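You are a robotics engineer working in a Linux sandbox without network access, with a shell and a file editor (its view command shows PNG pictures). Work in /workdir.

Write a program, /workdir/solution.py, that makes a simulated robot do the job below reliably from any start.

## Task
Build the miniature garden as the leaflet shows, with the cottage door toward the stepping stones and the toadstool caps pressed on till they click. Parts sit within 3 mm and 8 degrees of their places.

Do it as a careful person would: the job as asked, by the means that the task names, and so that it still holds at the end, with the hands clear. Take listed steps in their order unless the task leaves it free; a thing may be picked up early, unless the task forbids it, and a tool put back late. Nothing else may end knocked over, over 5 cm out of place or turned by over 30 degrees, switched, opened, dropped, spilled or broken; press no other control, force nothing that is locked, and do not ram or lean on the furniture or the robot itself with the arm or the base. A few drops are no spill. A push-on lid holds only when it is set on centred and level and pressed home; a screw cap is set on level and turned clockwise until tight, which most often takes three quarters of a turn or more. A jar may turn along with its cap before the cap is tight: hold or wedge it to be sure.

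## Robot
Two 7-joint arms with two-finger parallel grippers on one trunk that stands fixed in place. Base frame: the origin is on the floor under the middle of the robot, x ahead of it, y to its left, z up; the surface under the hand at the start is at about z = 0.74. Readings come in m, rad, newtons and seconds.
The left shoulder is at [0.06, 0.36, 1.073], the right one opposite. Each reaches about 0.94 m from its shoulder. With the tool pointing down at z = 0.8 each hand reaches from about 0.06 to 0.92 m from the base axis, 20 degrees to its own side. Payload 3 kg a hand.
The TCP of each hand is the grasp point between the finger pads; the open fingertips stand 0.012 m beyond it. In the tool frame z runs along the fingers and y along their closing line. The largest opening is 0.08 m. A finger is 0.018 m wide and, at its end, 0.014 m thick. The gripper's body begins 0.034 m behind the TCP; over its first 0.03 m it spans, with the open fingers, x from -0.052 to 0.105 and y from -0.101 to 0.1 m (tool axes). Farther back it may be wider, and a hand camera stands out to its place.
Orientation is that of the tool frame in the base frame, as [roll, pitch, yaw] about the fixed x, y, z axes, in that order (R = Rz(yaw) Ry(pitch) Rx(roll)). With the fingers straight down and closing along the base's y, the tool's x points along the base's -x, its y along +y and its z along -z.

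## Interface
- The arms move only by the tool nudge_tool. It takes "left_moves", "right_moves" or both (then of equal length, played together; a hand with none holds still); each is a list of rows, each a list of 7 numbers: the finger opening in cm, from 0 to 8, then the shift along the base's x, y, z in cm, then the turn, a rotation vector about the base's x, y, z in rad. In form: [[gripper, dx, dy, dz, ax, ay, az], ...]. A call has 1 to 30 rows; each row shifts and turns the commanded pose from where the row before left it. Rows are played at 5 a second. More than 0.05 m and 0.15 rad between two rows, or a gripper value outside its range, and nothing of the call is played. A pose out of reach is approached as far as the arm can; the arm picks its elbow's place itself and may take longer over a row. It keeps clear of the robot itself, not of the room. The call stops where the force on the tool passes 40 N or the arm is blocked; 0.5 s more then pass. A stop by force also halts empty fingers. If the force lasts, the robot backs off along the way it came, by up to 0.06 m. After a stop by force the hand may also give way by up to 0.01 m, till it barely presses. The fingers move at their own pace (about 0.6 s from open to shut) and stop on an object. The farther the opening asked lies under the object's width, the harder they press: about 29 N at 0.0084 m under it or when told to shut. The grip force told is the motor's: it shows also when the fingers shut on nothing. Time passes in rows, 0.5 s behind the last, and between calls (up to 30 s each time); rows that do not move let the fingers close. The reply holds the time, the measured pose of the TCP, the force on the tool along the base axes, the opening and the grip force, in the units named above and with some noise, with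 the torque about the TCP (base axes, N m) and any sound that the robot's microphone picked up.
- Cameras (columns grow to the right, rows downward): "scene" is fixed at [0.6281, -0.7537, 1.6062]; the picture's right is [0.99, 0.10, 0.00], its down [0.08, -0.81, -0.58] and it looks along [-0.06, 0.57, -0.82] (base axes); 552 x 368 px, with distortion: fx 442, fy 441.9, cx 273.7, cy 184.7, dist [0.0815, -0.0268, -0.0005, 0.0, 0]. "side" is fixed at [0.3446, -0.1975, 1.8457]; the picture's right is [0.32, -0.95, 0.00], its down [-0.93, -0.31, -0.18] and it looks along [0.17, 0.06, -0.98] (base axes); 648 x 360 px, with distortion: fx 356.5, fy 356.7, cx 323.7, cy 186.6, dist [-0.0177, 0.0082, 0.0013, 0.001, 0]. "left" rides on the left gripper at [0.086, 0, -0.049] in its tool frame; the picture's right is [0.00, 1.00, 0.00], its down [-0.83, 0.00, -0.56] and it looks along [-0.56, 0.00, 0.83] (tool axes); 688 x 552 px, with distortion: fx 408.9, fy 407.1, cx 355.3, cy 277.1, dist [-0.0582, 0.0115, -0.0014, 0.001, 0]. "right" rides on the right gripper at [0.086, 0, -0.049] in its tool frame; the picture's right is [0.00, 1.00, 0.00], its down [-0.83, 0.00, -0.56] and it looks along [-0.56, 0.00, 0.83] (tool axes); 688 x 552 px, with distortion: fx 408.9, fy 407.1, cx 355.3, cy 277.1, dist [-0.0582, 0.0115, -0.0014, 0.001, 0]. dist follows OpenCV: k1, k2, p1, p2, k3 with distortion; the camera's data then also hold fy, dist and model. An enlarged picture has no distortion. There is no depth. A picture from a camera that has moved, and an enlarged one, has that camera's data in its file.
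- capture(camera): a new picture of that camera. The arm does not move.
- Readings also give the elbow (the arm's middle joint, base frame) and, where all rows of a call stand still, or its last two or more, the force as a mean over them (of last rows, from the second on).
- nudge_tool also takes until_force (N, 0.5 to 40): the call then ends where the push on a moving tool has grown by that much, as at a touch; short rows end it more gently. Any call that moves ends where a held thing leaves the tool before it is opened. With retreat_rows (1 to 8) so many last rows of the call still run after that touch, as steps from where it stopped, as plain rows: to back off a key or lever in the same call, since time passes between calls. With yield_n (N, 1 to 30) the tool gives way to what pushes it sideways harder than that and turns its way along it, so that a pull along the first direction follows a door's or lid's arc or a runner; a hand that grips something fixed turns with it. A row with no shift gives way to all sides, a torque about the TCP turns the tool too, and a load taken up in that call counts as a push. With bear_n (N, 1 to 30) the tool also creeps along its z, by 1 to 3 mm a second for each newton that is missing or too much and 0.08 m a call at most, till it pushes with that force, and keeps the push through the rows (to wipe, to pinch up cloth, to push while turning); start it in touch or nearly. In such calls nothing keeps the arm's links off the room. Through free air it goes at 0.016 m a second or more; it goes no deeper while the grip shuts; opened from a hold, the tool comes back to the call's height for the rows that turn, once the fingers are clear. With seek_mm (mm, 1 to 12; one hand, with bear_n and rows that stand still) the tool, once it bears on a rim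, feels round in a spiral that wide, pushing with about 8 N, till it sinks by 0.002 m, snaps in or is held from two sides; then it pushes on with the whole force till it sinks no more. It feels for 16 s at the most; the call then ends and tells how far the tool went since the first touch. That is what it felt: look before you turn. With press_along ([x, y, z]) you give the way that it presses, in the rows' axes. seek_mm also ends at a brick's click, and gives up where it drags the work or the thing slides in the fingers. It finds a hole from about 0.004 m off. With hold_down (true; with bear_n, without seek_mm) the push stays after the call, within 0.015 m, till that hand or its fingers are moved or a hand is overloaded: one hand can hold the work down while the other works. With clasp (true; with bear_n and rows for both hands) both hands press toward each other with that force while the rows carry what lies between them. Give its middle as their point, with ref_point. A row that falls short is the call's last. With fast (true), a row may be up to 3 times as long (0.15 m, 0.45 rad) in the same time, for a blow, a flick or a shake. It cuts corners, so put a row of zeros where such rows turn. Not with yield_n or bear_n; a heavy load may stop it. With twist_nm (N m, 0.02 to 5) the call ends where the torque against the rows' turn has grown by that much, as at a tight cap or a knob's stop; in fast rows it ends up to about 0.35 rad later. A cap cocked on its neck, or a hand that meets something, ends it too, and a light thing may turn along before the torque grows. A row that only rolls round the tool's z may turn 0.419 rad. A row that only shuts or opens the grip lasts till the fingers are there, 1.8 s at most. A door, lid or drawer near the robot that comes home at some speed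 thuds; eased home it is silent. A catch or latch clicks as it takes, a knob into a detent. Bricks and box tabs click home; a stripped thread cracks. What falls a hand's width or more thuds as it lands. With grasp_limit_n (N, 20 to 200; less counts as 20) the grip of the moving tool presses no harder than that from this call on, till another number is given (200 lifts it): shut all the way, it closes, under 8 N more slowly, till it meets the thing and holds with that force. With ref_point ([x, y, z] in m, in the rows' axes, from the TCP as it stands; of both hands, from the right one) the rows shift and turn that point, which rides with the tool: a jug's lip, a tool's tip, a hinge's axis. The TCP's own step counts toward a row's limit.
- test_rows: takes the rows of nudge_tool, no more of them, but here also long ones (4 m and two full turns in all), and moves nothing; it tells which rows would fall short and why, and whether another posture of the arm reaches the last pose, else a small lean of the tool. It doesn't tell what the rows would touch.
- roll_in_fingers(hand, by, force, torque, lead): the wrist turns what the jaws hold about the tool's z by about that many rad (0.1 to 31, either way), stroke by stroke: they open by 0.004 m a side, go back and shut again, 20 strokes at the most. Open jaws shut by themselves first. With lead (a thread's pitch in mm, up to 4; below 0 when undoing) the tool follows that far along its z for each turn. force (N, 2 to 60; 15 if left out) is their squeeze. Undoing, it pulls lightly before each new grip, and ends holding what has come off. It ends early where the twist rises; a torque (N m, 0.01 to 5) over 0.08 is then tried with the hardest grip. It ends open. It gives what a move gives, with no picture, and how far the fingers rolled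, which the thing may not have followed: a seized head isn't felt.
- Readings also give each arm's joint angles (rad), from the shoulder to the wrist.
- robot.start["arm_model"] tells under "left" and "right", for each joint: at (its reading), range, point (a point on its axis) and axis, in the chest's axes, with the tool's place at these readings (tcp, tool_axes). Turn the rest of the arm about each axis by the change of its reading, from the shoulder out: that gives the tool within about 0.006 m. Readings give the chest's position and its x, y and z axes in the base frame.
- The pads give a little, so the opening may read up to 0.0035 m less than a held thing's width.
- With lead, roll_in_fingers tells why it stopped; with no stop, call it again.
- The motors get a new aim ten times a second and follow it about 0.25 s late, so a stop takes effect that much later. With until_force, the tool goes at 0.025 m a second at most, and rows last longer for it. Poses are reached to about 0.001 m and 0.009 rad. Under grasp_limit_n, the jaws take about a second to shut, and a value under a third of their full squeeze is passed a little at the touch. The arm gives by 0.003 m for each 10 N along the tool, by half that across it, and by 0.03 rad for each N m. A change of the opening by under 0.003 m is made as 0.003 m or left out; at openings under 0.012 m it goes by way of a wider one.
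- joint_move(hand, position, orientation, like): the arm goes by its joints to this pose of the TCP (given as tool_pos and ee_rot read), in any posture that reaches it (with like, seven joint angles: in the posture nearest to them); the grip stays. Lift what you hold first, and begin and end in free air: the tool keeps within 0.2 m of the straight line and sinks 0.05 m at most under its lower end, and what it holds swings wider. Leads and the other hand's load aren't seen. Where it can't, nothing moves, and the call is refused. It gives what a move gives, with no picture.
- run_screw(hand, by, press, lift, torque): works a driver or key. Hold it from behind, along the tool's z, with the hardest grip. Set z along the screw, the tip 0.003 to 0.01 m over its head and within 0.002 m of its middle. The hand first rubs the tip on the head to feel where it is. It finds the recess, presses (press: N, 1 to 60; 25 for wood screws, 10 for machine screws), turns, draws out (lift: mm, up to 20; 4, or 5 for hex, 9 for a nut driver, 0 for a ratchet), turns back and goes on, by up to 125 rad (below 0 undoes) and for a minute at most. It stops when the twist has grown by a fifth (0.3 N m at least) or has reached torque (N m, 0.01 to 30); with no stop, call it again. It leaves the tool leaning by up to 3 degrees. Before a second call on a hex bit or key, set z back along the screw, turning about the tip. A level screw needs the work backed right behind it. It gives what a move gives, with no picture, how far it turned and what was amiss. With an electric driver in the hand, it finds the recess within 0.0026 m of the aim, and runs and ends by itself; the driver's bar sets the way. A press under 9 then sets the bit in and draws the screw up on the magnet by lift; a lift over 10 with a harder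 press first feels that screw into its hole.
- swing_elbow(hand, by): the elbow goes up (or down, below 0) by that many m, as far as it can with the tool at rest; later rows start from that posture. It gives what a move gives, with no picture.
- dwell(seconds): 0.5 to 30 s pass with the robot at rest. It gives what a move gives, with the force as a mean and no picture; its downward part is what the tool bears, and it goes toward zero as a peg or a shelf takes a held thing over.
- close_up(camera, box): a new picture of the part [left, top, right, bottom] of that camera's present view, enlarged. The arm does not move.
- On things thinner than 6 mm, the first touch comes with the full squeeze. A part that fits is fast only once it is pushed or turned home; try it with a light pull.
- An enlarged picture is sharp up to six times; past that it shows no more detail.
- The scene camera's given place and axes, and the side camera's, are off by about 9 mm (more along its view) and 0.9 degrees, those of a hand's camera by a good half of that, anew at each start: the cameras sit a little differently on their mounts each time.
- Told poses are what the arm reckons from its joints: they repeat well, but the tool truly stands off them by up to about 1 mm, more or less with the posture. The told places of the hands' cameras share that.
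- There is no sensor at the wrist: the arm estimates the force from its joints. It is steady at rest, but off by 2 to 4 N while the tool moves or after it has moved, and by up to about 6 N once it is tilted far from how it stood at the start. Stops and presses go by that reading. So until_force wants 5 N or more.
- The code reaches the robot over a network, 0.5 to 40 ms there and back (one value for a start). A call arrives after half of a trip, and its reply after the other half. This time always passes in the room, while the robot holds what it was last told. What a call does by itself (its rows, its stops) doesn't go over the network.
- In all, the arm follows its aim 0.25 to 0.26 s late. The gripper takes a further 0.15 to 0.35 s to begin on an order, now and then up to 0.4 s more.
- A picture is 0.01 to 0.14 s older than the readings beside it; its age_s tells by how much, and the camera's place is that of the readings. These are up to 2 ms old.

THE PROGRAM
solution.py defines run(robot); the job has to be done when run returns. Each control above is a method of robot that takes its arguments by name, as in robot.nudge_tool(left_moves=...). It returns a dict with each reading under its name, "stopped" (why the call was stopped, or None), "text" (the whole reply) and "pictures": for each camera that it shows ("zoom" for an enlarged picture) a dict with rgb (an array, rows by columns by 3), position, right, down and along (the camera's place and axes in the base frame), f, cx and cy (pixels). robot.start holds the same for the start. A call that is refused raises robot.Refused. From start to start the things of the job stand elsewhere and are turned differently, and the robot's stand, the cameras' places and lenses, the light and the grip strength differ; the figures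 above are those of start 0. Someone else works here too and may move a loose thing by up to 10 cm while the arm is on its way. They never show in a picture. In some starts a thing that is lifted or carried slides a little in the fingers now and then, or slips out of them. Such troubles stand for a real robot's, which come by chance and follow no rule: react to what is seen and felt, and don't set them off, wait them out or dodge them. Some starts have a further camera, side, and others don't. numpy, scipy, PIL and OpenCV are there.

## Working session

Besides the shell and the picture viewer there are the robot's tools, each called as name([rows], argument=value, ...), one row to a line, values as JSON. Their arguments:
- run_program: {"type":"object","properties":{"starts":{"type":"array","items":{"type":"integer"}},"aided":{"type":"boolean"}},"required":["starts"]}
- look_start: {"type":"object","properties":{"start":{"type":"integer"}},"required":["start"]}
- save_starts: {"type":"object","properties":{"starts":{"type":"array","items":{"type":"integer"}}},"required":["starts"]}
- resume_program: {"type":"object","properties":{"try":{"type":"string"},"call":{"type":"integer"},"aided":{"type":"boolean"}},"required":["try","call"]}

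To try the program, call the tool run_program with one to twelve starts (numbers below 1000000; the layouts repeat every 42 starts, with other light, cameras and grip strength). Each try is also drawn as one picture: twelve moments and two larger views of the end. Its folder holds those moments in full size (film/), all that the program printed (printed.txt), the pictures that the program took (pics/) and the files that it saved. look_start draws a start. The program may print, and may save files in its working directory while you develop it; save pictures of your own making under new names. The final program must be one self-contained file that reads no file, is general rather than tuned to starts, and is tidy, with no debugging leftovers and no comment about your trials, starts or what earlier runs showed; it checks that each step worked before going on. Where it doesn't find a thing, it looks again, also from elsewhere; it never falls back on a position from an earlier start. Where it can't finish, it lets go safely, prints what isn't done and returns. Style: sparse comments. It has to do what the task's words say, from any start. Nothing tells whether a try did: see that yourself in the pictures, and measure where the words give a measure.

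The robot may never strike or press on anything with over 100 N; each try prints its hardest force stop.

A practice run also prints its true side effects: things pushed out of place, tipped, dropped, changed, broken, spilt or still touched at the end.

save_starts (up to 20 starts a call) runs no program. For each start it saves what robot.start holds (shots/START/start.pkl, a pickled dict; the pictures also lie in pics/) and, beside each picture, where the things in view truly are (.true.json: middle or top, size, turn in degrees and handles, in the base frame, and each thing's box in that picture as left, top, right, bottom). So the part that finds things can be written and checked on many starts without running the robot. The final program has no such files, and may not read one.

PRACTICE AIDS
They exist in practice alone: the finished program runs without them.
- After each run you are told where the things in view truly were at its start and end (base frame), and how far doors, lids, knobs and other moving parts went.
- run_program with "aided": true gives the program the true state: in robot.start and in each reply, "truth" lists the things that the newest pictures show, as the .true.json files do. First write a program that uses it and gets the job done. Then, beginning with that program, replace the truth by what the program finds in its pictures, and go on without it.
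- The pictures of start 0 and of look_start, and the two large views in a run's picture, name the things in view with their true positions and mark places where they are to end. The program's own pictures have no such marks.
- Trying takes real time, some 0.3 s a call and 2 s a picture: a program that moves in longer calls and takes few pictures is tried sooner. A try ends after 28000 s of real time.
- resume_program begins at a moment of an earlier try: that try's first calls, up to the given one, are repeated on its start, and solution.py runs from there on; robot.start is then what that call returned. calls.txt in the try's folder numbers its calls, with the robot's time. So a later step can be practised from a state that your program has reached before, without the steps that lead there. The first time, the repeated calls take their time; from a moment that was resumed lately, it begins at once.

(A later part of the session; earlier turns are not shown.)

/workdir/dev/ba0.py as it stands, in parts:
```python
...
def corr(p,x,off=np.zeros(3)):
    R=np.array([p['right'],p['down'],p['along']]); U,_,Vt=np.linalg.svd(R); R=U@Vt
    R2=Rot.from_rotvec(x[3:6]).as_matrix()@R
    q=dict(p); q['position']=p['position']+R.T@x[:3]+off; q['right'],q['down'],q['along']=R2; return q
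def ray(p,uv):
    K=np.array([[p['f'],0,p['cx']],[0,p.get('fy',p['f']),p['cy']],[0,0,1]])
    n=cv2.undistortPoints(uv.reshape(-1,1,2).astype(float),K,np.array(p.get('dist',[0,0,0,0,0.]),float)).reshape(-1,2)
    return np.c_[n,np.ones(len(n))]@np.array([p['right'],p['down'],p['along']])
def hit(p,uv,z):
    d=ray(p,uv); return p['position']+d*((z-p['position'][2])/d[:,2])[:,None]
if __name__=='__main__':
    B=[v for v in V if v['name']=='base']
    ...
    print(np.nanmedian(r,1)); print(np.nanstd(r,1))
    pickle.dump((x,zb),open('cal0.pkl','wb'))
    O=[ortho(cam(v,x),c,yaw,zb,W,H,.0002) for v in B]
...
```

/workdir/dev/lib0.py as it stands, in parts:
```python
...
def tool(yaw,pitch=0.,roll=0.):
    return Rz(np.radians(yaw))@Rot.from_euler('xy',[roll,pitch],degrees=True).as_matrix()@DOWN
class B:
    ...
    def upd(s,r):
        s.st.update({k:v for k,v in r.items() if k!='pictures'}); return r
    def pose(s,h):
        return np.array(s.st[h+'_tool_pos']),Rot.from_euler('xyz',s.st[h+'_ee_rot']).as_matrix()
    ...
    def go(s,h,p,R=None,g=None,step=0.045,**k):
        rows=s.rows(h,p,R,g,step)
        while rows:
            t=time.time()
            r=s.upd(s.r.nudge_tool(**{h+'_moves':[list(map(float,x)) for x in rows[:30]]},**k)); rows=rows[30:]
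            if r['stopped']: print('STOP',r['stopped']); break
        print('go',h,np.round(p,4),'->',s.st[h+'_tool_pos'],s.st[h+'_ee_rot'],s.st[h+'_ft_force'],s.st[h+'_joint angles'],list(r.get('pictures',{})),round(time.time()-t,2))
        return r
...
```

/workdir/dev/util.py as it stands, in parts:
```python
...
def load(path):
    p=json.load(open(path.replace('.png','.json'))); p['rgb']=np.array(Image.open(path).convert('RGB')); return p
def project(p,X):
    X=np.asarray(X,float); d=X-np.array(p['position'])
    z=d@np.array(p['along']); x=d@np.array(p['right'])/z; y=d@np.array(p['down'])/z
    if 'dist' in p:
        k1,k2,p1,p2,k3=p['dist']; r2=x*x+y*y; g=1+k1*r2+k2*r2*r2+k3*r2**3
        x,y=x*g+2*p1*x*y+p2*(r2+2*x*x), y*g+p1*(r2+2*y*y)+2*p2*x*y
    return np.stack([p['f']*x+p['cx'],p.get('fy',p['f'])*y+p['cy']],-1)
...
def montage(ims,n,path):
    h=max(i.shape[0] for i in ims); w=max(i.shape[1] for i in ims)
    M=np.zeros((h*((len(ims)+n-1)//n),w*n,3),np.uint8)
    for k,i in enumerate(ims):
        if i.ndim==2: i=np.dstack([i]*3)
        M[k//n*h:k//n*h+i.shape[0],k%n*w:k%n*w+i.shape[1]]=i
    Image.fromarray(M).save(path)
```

View /tmp/m.png

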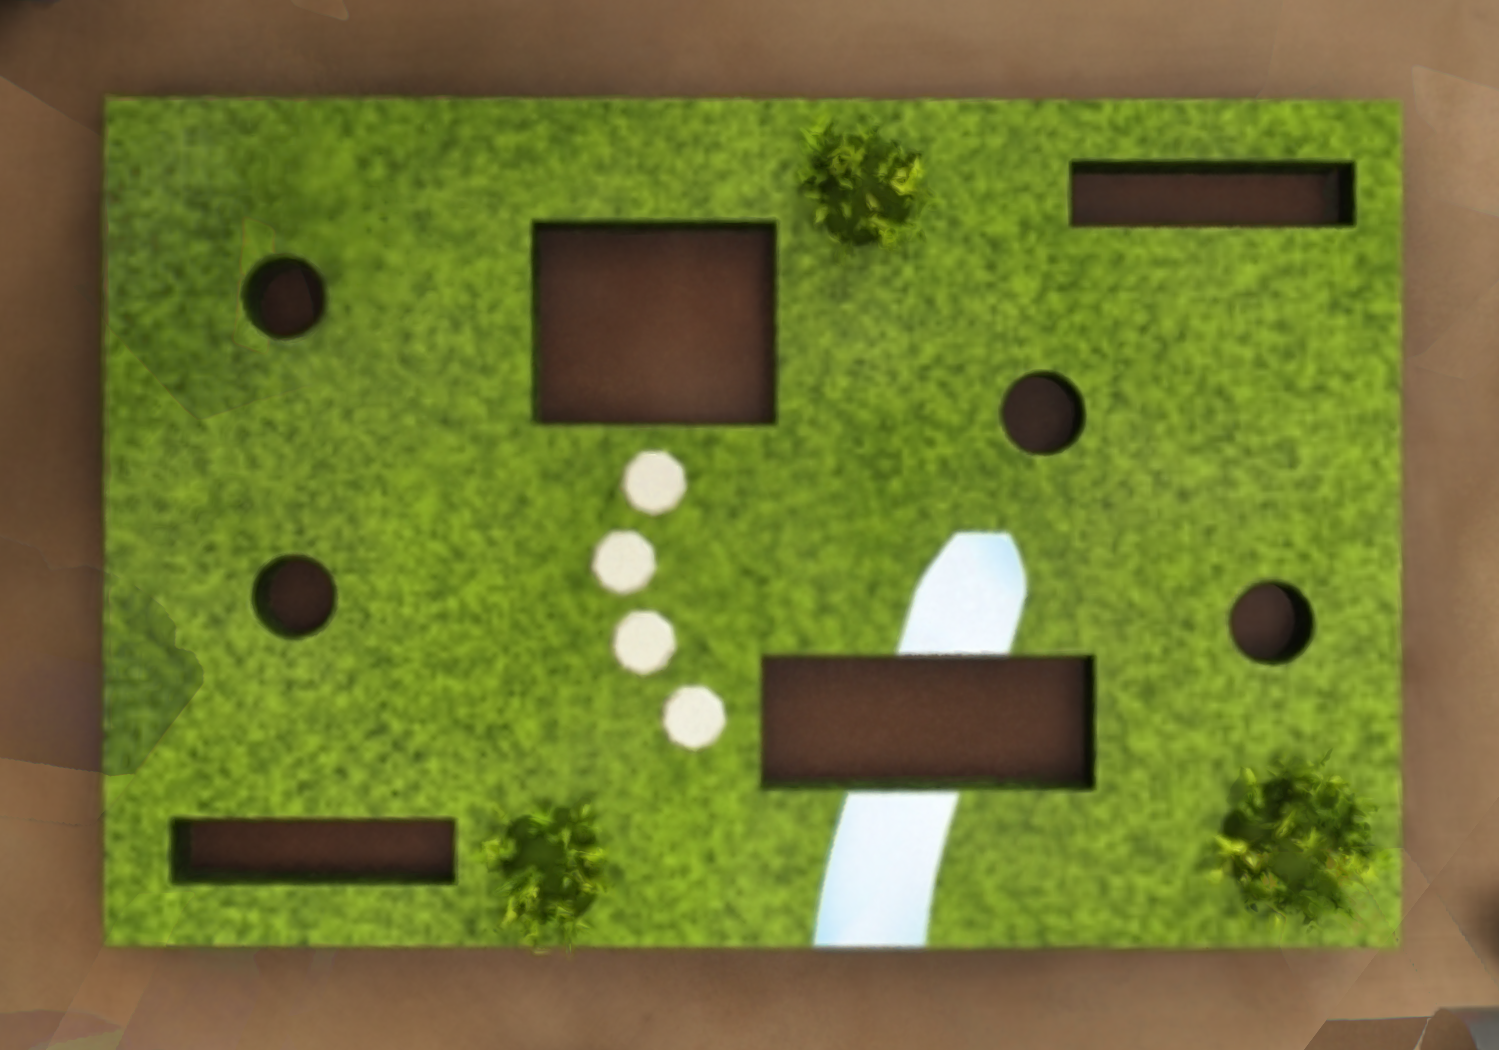

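```bash
cd /workdir; cat dev/lib0.py > solution.py; cat >> solution.py <<'EOF'
def run(robot):
    b=B(robot); log=[]
    def snap(h,name,box=None):
        r=robot.capture(camera=h) if box is None else robot.close_up(camera=h,box=box)
        p=list(r['pictures'].values())[0]
        log.append(dict(name=name,hand=h,pic=p,pose={k:b.pose(k) for k in('left','right')},op={k:b.st[k+'_opening'] for k in('left','right')}))
        return p
    b.go('left',[0.5,0.22,1.05],tool(0))
    b.go('right',[0.5,-0.3,1.05],tool(90))
    b.go('right',[0.5,-0.12,1.12],tool(90,-56)); snap('right','hand')
    snap('right','hand',[200,110,510,400])
    b.go('left',[0.5,0.22,1.05],tool(-90)); snap('right','hand',[170,110,540,400])
    b.go('left',[0.5,0.22,1.05],tool(0))
    b.go('left',[0.5,0.22,1.05],tool(90),g=2); snap('right','hand',[170,110,540,400])
    b.go('left',[0.5,0.35,1.05],tool(0),g=8)
    b.go('right',[0.5,-0.3,1.05],tool(90))
    b.go('right',[0.6,-0.3,1.05],tool(45,-15)); snap('right','leaf')
    b.go('right',[0.8,-0.45,0.98],tool(80,-25)); snap('right','leaf')
    b.go('right',[0.6,-0.3,1.05],tool(0,0))
    b.go('right',[0.55,-0.08,1.02],tool(0,-22)); snap('right','leaf')
    b.go('right',[0.48,-0.3,0.85],tool(0,0))
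    for i in range(4):
        p=snap('right','settle',[300,200,420,300]); r=b.upd(robot.dwell(seconds=0.5)); print('settle',p['position'],p['along'],r['right_tool_pos'],r['right_ee_rot'],r['right_ft_force'])
    for d in [(0.3,0,0),(0.3,0,0),(-0.3,0,0),(0,0.3,0),(0,-1,0),(0,0,-0.5),(0,0,0),(0,0,0),(1,1,0),(0,0,0),(0,0,-10),(0,0,0)]:
        p0=np.array(b.st['right_tool_pos'])
        r=b.upd(robot.nudge_tool(right_moves=[[8,d[0]/10,d[1]/10,d[2]/10,0,0,0]]))
        print('small',d,np.round((np.array(r['right_tool_pos'])-p0)*1000,1),r['right_tool_pos'],r['right_ee_rot'],r['time_s'])
    for g in (8,5,3,1.5,0):
        r=b.upd(robot.nudge_tool(right_moves=[[g,0,0,0,0,0,0]]*2)); b.g['right']=g
        print('grip',g,r['right_opening'],r['right_grip_force'],r['time_s'])
        snap('right','fingers')
    b.go('right',[0.48,-0.3,0.765],tool(0,0))
    r=b.go('right',[0.48,-0.3,0.745],tool(0,0),step=0.002,until_force=6); print(r['text'])
    for i in range(3):
        r=b.upd(robot.nudge_tool(right_moves=[[0,0,0,0.05,0,0,0],[0,0,0,0,0,0,0],[0,0,0,0,0,0,0]])); print('touch',r['right_tool_pos'],r['right_ft_force'])
    p=snap('right','touch'); print(p['position'])
    b.go('right',[0.48,-0.3,0.9],tool(0,0))
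    pickle.dump(log,open('views.pkl','wb'))
EOF
```

```text
(no output)
```

run_program(starts=[0])

```text
start 0: the program ran to its end; ended at 60 s after 57 calls; force stops 0; side effects: none; picture: runs/005_start0/film.png
truly, at the start (base frame, m): garden base middle [0.564, -0.077, 0.752], turned -172.0 degrees; cottage middle [0.629, 0.252, 0.766], turned -146.0 degrees; footbridge middle [0.746, -0.201, 0.758], turned 96.0 degrees; picket fence middle [0.909, -0.34, 0.758], turned 165.0 degrees; picket fence middle [0.765, -0.311, 0.758], turned -11.0 degrees; fir trunk middle [0.574, 0.054, 0.774], turned -117.0 degrees; toadstool stem middle [0.396, -0.145, 0.757], turned -74.0 degrees; toadstool stem middle [0.58, -0.369, 0.757], turned -89.0 degrees; lamp post middle [0.674, 0.113, 0.773], turned -114.0 degrees; cottage roof middle [0.576, 0.155, 0.755], turned 115.0 degrees; chimney middle [0.383, -0.009, 0.759], turned 2.0 degrees; lower fir tier middle [0.819, 0.229, 0.752], turned -128.0 degrees; fir top middle [0.746, 0.041, 0.761], turned 179.0 degrees; toadstool cap middle [0.685, -0.36, 0.749], turned -10.0 degrees; toadstool cap middle [0.678, -0.465, 0.749], turned 117.0 degrees; plant cup middle [0.635, 0.402, 0.773], turned -90.0 degrees
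truly, at the end (base frame, m): garden base middle [0.564, -0.077, 0.752], turned -172.0 degrees; cottage middle [0.629, 0.252, 0.766], turned -146.0 degrees; footbridge middle [0.746, -0.201, 0.758], turned 96.0 degrees; picket fence middle [0.909, -0.34, 0.758], turned 165.0 degrees; picket fence middle [0.765, -0.311, 0.758], turned -11.0 degrees; fir trunk middle [0.574, 0.054, 0.774], turned -117.0 degrees; toadstool stem middle [0.396, -0.145, 0.757], turned -74.0 degrees; toadstool stem middle [0.58, -0.369, 0.757], turned -89.0 degrees; lamp post middle [0.674, 0.113, 0.773], turned -114.0 degrees; cottage roof middle [0.576, 0.155, 0.755], turned 115.0 degrees; chimney middle [0.383, -0.009, 0.759], turned 2.0 degrees; lower fir tier middle [0.819, 0.229, 0.752], turned -128.0 degrees; fir top middle [0.746, 0.041, 0.761], turned 179.0 degrees; toadstool cap middle [0.685, -0.36, 0.749], turned -10.0 degrees; toadstool cap middle [0.678, -0.465, 0.749], turned 117.0 degrees; spout middle [0.56, 0.395, 0.754], turned -90.0 degrees
 0.] [0.4807, -0.2987, 0.8494] [3.141, 0.0, 3.136] 39.9
small (0, 0, -0.5) [0. 0. 0.] [0.4807, -0.2987, 0.8494] [3.141, 0.0, 3.136] 40.7
small (0, 0, 0) [0. 0. 0.] [0.4807, -0.2987, 0.8494] [3.141, 0.0, 3.136] 41.4
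small (0, 0, 0) [0.  0.1 0. ] [0.4807, -0.2986, 0.8494] [3.141, 0.0, 3.136] 42.1
small (1, 1, 0) [ 0.7 -0.1 -1.2] [0.4814, -0.2987, 0.8482] [3.141, 0.0, 3.136] 42.9
small (0, 0, 0) [0.  0.  0.1] [0.4814, -0.2987, 0.8483] [3.141, 0.0, 3.136] 43.6
small (0, 0, -10) [ 0.4  0.  -9.5] [0.4818, -0.2987, 0.8388] [3.141, 0.0, 3.136] 44.4
small (0, 0, 0) [-0.1  0.   0.1] [0.4817, -0.2987, 0.8389] [3.141, 0.0, 3.136] 45.1
grip 8 0.0799 0.0 46.0
grip 5 0.05 0.0 47.4
grip 3 0.03 0.2 48.6
grip 1.5 0.0151 0.1 50.0
grip 0 0.0 22.0 51.3
go right [ 0.48  -0.3    0.765] -> [0.4797, -0.2994, 0.765] [-3.142, 0.0, -3.138] [-1.3, -0.4, -0.5] [0.377, 0.382, -0.162, 2.594, 0.339, 0.182, -0.112] [] 0.8
STOP stopped in row 10 (right hand): the force on the tool changed by as much as was asked; the commanded pose now lies on the row's line, as far along as the tool got
go right [ 0.48  -0.3    0.745] -> [0.4802, -0.3005, 0.7522] [-3.142, 0.0, -3.138] [-2.0, -0.3, -2.5] [0.346, 0.424, -0.129, 2.578, 0.358, 0.152, -0.129] [] 1.5
time_s: 55.0
left_tool_pos: [0.4999, 0.3497, 1.05]
left_ee_rot: [-3.141, -0.003, -3.142]
left_ft_force: [-1.0, -1.0, -1.0]
left_torque: [0.04, -0.12, 0.22]
left_opening: 0.0799
left_grip_force: 0.1
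left_joint angles: [0.127, -0.298, -0.101, 2.449, -0.035, 0.993, 0.052]
left_elbow: [0.0471, 0.37, 1.399]
right_tool_pos: [0.4802, -0.3005, 0.7522]
right_ee_rot: [-3.142, 0.0, -3.138]
right_ft_force: [-2.0, -0.3, -2.5]
right_torque: [0.01, -0.23, -0.03]
right_opening: 0.0
right_grip_force: 23.0
right_joint angles: [0.346, 0.424, -0.129, 2.578, 0.358, 0.152, -0.129]
right_elbow: [0.256, -0.301, 1.327]
right joints allow a turn about the tool's z of: [2.793, -4.538]
chest position: [0.0, -0.0002, 1.0729]
chest axes: [[1.0, 0.0, 0.0], [0.0, 1.0, 0.0], [0.0, 0.0, 1.0]]
stopped in row 10 (right hand): the force on the tool changed by as much as was asked; the commanded pose now lies on the row's line, as far along as the tool got
touch [0.4802, -0.3005, 0.7522] [-2.1, -0.3, -2.6]
touch [0.4802, -0.3001, 0.7533] [-1.2, -1.1, -2.5]
touch [0.4802, -0.3001, 0.7532] [-1.2, -1.1, -2.6]
[ 0.394  -0.3003  0.8017]
go right [ 0.48 -0.3   0.9 ] -> [0.4786, -0.3006, 0.9005] [-3.14, 0.0, 3.138] [-2.1, -2.0, -0.1] [0.515, -0.059, -0.38, 2.651, -0.045, 0.546, 0.178] [] 0.91
```

```bash
cd /workdir; d=$(ls -d runs/* | tail -1); cut -c1-200 $d/printed.txt | grep -v "^left_\|^chest"; cd dev; python3 - <<EOF
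from util import *
V=pickle.load(open('/workdir/$d/views.pkl','rb'))
montage([v['pic']['rgb'][::-1,::-1] for v in V if v['name'] in('hand','leaf')]+[v['pic']['rgb'][::-1,::-1] for v in V if v['name'] in('fingers')][2::2],3,'/tmp/m.png')
EOF
```

```text
go left [0.5  0.22 1.05] -> [0.5001, 0.2202, 1.0498] [-3.14, 0.003, -3.142] [1.3, -0.9, -1.7] [0.248, -0.234, 0.058, 2.389, 0.017, 0.983, 0.295] [] 0.97
go right [ 0.5  -0.3   1.05] -> [0.4993, -0.2997, 1.0502] [3.138, -0.002, -1.566] [-1.5, -1.2, -1.0] [0.309, -0.29, -0.164, 2.438, -0.058, 0.995, -1.393] [] 2.22
go right [ 0.5  -0.12  1.12] -> [0.5002, -0.1203, 1.1212] [-3.141, 0.981, -1.574] [-0.9, -0.7, -1.7] [0.62, -0.276, -0.351, 2.4, 1.073, 1.007, -1.918] [] 1.64
go left [0.5  0.22 1.05] -> [0.5001, 0.2203, 1.0497] [-3.14, -0.002, 1.571] [-0.3, -0.9, 0.0] [0.4, -0.232, -0.089, 2.384, -0.026, 0.99, -1.243] [] 2.37
go left [0.5  0.22 1.05] -> [0.4999, 0.2203, 1.0497] [-3.14, 0.0, -3.136] [-0.9, -0.2, -0.4] [0.232, -0.232, 0.072, 2.386, 0.021, 0.986, 0.297] [] 2.47
go left [0.5  0.22 1.05] -> [0.5, 0.22, 1.0497] [3.14, 0.004, -1.576] [0.1, -0.4, -0.8] [0.065, -0.237, 0.236, 2.384, 0.063, 0.991, 1.824] [] 3.05
go left [0.5  0.35 1.05] -> [0.5, 0.3494, 1.0497] [-3.14, -0.004, 3.138] [0.6, -0.2, -0.7] [0.129, -0.298, -0.101, 2.449, -0.035, 0.991, 0.047] [] 1.98
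go right [ 0.5  -0.3   1.05] -> [0.4996, -0.3002, 1.0504] [3.141, 0.005, -1.573] [-3.6, 0.0, -2.4] [0.302, -0.291, -0.162, 2.44, -0.049, 0.99, -1.395] [] 1.96
go right [ 0.6  -0.3   1.05] -> [0.5996, -0.3001, 1.0496] [-3.14, 0.253, -2.353] [-2.1, -0.5, -1.8] [0.255, -0.077, -0.176, 2.274, 0.218, 0.759, -0.855] [] 1.08
go right [ 0.8  -0.45  0.98] -> [0.8002, -0.4489, 0.9803] [3.135, 0.438, -1.743] [-1.2, -0.2, -1.5] [-0.119, 0.754, -0.155, 1.215, 0.572, 1.269, -1.833] [] 1.33
go right [ 0.6  -0.3   1.05] -> [0.5995, -0.3014, 1.0496] [-3.133, 0.007, 3.134] [-0.7, -1.5, -1.8] [0.436, 0.003, -0.326, 2.122, -0.01, 1.009, 0.122] [] 2.15
go right [ 0.55 -0.08  1.02] -> [0.5509, -0.0806, 1.0205] [-3.138, 0.381, -3.136] [-1.3, -0.1, -1.0] [0.599, -0.009, -0.063, 2.323, -0.387, 0.531, 0.838] [] 1.91
go right [ 0.48 -0.3   0.85] -> [0.4807, -0.2986, 0.8494] [3.141, 0.0, 3.136] [-1.4, -1.0, -0.9] [0.503, 0.106, -0.342, 2.648, 0.093, 0.396, 0.084] [] 2.21
settle [ 0.3941 -0.298   0.8976] [ 0.5614 -0.0034 -0.8275] [0.4807, -0.2987, 0.8494] [3.141, 0.0, 3.136] [-1.4, -1.0, -0.9]
settle [ 0.3941 -0.2981  0.8976] [ 0.5614 -0.0034 -0.8275] [0.4807, -0.2987, 0.8494] [3.141, 0.0, 3.136] [-1.4, -1.0, -0.9]
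settle [ 0.3941 -0.2981  0.8976] [ 0.5614 -0.0034 -0.8275] [0.4807, -0.2987, 0.8494] [3.141, 0.0, 3.136] [-1.4, -1.0, -0.9]
settle [ 0.3941 -0.2981  0.8976] [ 0.5614 -0.0034 -0.8275] [0.4807, -0.2987, 0.8494] [3.141, 0.0, 3.136] [-1.4, -1.0, -0.9]
small (0.3, 0, 0) [0.  0.1 0. ] [0.4807, -0.2986, 0.8494] [3.141, 0.0, 3.136] 37.0
small (0.3, 0, 0) [ 0.  -0.1  0. ] [0.4807, -0.2987, 0.8494] [3.141, 0.0, 3.136] 37.7
small (-0.3, 0, 0) [0. 0. 0.] [0.4807, -0.2987, 0.8494] [3.141, 0.0, 3.136] 38.5
small (0, 0.3, 0) [0. 0. 0.] [0.4807, -0.2987, 0.8494] [3.141, 0.0, 3.136] 39.2
small (0, -1, 0) [0. 0. 0.] [0.4807, -0.2987, 0.8494] [3.141, 0.0, 3.136] 39.9
small (0, 0, -0.5) [0. 0. 0.] [0.4807, -0.2987, 0.8494] [3.141, 0.0, 3.136] 40.7
small (0, 0, 0) [0. 0. 0.] [0.4807, -0.2987, 0.8494] [3.141, 0.0, 3.136] 41.4
small (0, 0, 0) [0.  0.1 0. ] [0.4807, -0.2986, 0.8494] [3.141, 0.0, 3.136] 42.1
small (1, 1, 0) [ 0.7 -0.1 -1.2] [0.4814, -0.2987, 0.8482] [3.141, 0.0, 3.136] 42.9
small (0, 0, 0) [0.  0.  0.1] [0.4814, -0.2987, 0.8483] [3.141, 0.0, 3.136] 43.6
small (0, 0, -10) [ 0.4  0.  -9.5] [0.4818, -0.2987, 0.8388] [3.141, 0.0, 3.136] 44.4
small (0, 0, 0) [-0.1  0.   0.1] [0.4817, -0.2987, 0.8389] [3.141, 0.0, 3.136] 45.1
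grip 8 0.0799 0.0 46.0
grip 5 0.05 0.0 47.4
grip 3 0.03 0.2 48.6
grip 1.5 0.0151 0.1 50.0
grip 0 0.0 22.0 51.3
go right [ 0.48  -0.3    0.765] -> [0.4797, -0.2994, 0.765] [-3.142, 0.0, -3.138] [-1.3, -0.4, -0.5] [0.377, 0.382, -0.162, 2.594, 0.339, 0.182, -0.112] [] 0.8
STOP stopped in row 10 (right hand): the force on the tool changed by as much as was asked; the commanded pose now lies on the row's line, as far along as the tool got
go right [ 0.48  -0.3    0.745] -> [0.4802, -0.3005, 0.7522] [-3.142, 0.0, -3.138] [-2.0, -0.3, -2.5] [0.346, 0.424, -0.129, 2.578, 0.358, 0.152, -0.129] [] 1.5
time_s: 55.0
right_tool_pos: [0.4802, -0.3005, 0.7522]
right_ee_rot: [-3.142, 0.0, -3.138]
right_ft_force: [-2.0, -0.3, -2.5]
right_torque: [0.01, -0.23, -0.03]
right_opening: 0.0
right_grip_force: 23.0
right_joint angles: [0.346, 0.424, -0.129, 2.578, 0.358, 0.152, -0.129]
right_elbow: [0.256, -0.301, 1.327]
right joints allow a turn about the tool's z of: [2.793, -4.538]
stopped in row 10 (right hand): the force on the tool changed by as much as was asked; the commanded pose now lies on the row's line, as far along as the tool got
touch [0.4802, -0.3005, 0.7522] [-2.1, -0.3, -2.6]
touch [0.4802, -0.3001, 0.7533] [-1.2, -1.1, -2.5]
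touch [0.4802, -0.3001, 0.7532] [-1.2, -1.1, -2.6]
[ 0.394  -0.3003  0.8017]
go right [ 0.48 -0.3   0.9 ] -> [0.4786, -0.3006, 0.9005] [-3.14, 0.0, 3.138] [-2.1, -2.0, -0.1] [0.515, -0.059, -0.38, 2.651, -0.045, 0.546, 0.178] [] 0.91
```

View /tmp/m.png

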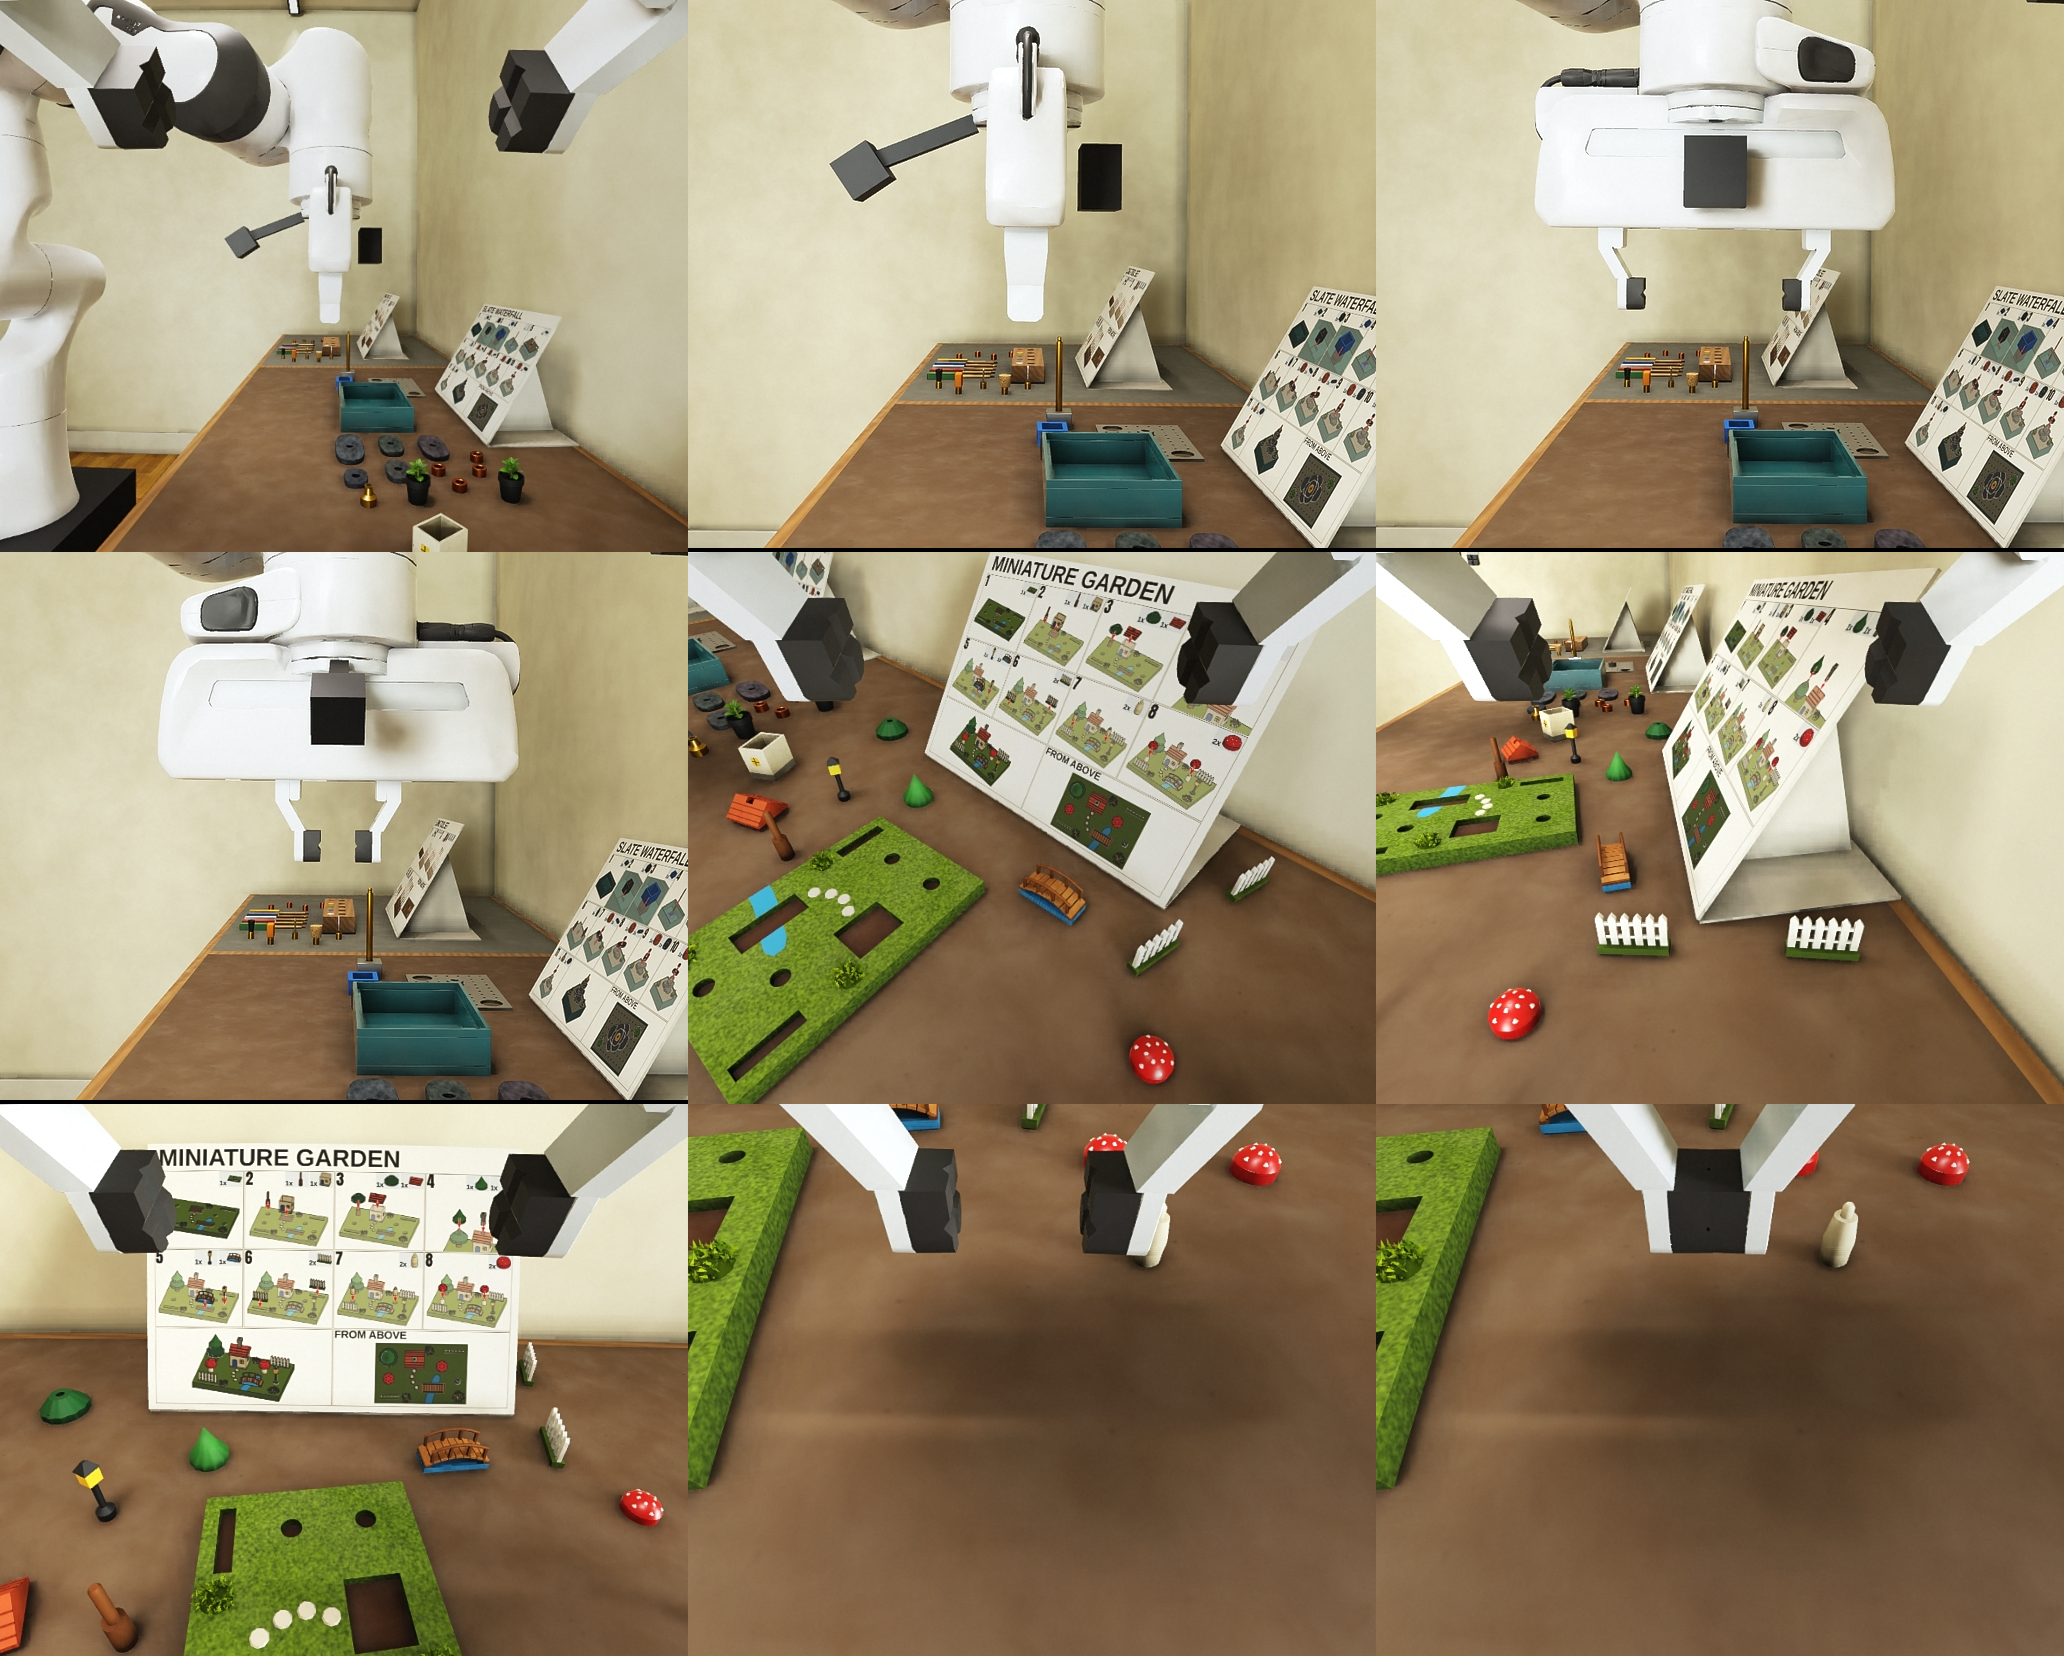

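```bash
cd /workdir/dev; cat > meas.py <<'EOF'
from ba0 import *
x,zb=pickle.load(open('cal0.pkl','rb'))
def cam(v): return corr(v['pic'],x[:6] if v['hand']=='right' else x[6:12], x[12:15]*(v['hand']=='left'))
def plane(p,o,a,b,ua,ub,res,grid=5):
    u=np.arange(ua[0],ua[1],res); v=np.arange(ub[1],ub[0],-res); U,Vv=np.meshgrid(u,v)
    X=np.array(o)+(U[...,None]*np.array(a)+Vv[...,None]*np.array(b))/1000
    q=project(p,X).astype(np.float32); im=cv2.remap(p['rgb'],q[...,0],q[...,1],cv2.INTER_CUBIC)
    ov=im.copy()
    for g in np.arange(np.ceil(ua[0]/grid)*grid,ua[1],grid):
        k=int(round((g-ua[0])/res)); cv2.line(ov,(k,0),(k,9999),(0,255,255),1)
        if g%(2*grid)==0: cv2.putText(im,'%d'%g,(k-8,12),0,.4,(0,0,255),1);cv2.putText(ov,'%d'%g,(k-8,12),0,.4,(0,0,255),1)
    for g in np.arange(np.ceil(ub[0]/grid)*grid,ub[1],grid):
        k=int(round((ub[1]-g)/res)); cv2.line(ov,(0,k),(9999,k),(0,255,255),1)
        if g%(2*grid)==0: cv2.putText(im,'%d'%g,(0,k+4),0,.4,(0,0,255),1);cv2.putText(ov,'%d'%g,(0,k+4),0,.4,(0,0,255),1)
    return cv2.addWeighted(im,.65,ov,.35,0)
if __name__=='__main__':
    W=pickle.load(open('/workdir/runs/005_start0/views.pkl','rb'))
    H=[v for v in W if v['name']=='hand']
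    ims=[]
    for k,ax in((1,0),(2,1)):
        P,R=H[k]['pose']['left']
        ims.append(plane(cam(H[k]),P,R[:,ax],-R[:,2],(-120,120),(-25,200),.3,10))
    montage(ims,2,'/tmp/m.png')
    L=[v for v in W if v['name']=='leaf']
    def tri(obs):
        A=np.zeros((3,3)); b=np.zeros(3)
        for k,(u,v) in obs:
            p=cam(L[k]); d=ray(p,np.array([[687-u,551-v]],float))[0]; d/=np.linalg.norm(d); M=np.eye(3)-np.outer(d,d); A+=M; b+=M@p['position']
        return np.linalg.solve(A,b)
    print('BL',tri([(0,(925-688,753-552)),(1,(1662-1376,747-552)),(2,(149,1409-1104))]))
    print('BR',tri([(0,(1169-688,903-552)),(1,(1697-1376,916-552)),(2,(514,1411-1104))]))
    print('TR',tri([(1,(1937-1376,569-552)),(2,(521,1145-1104))]))
    print('TL',tri([(1,(1741-1376,582-552)),(2,(149,1143-1104))]))
    print('foot',hit(cam(L[1]),np.array([[687-(1900-1376),551-(899-552)],[687-(1702-1376),551-(923-552)],[687-(2063-1376),551-(1055-552)],[687-(1900-1376),551-(885-552)]],float),0.74))
    print('foot',hit(cam(L[0]),np.array([[687-(1242-688),551-(822-552)]],float),0.74))
EOF
python3 meas.py
```

```text
BL [0.815 0.128 0.746]
BR [ 0.819 -0.291  0.749]
TR [ 0.968 -0.287  1.006]
TL [0.943 0.12  1.003]
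foot [[ 1.008 -0.291  0.74 ]
 [ 0.822 -0.291  0.74 ]
 [ 1.029 -0.448  0.74 ]
 [ 1.02  -0.272  0.74 ]]
foot [[ 1.017 -0.288  0.74 ]]
```

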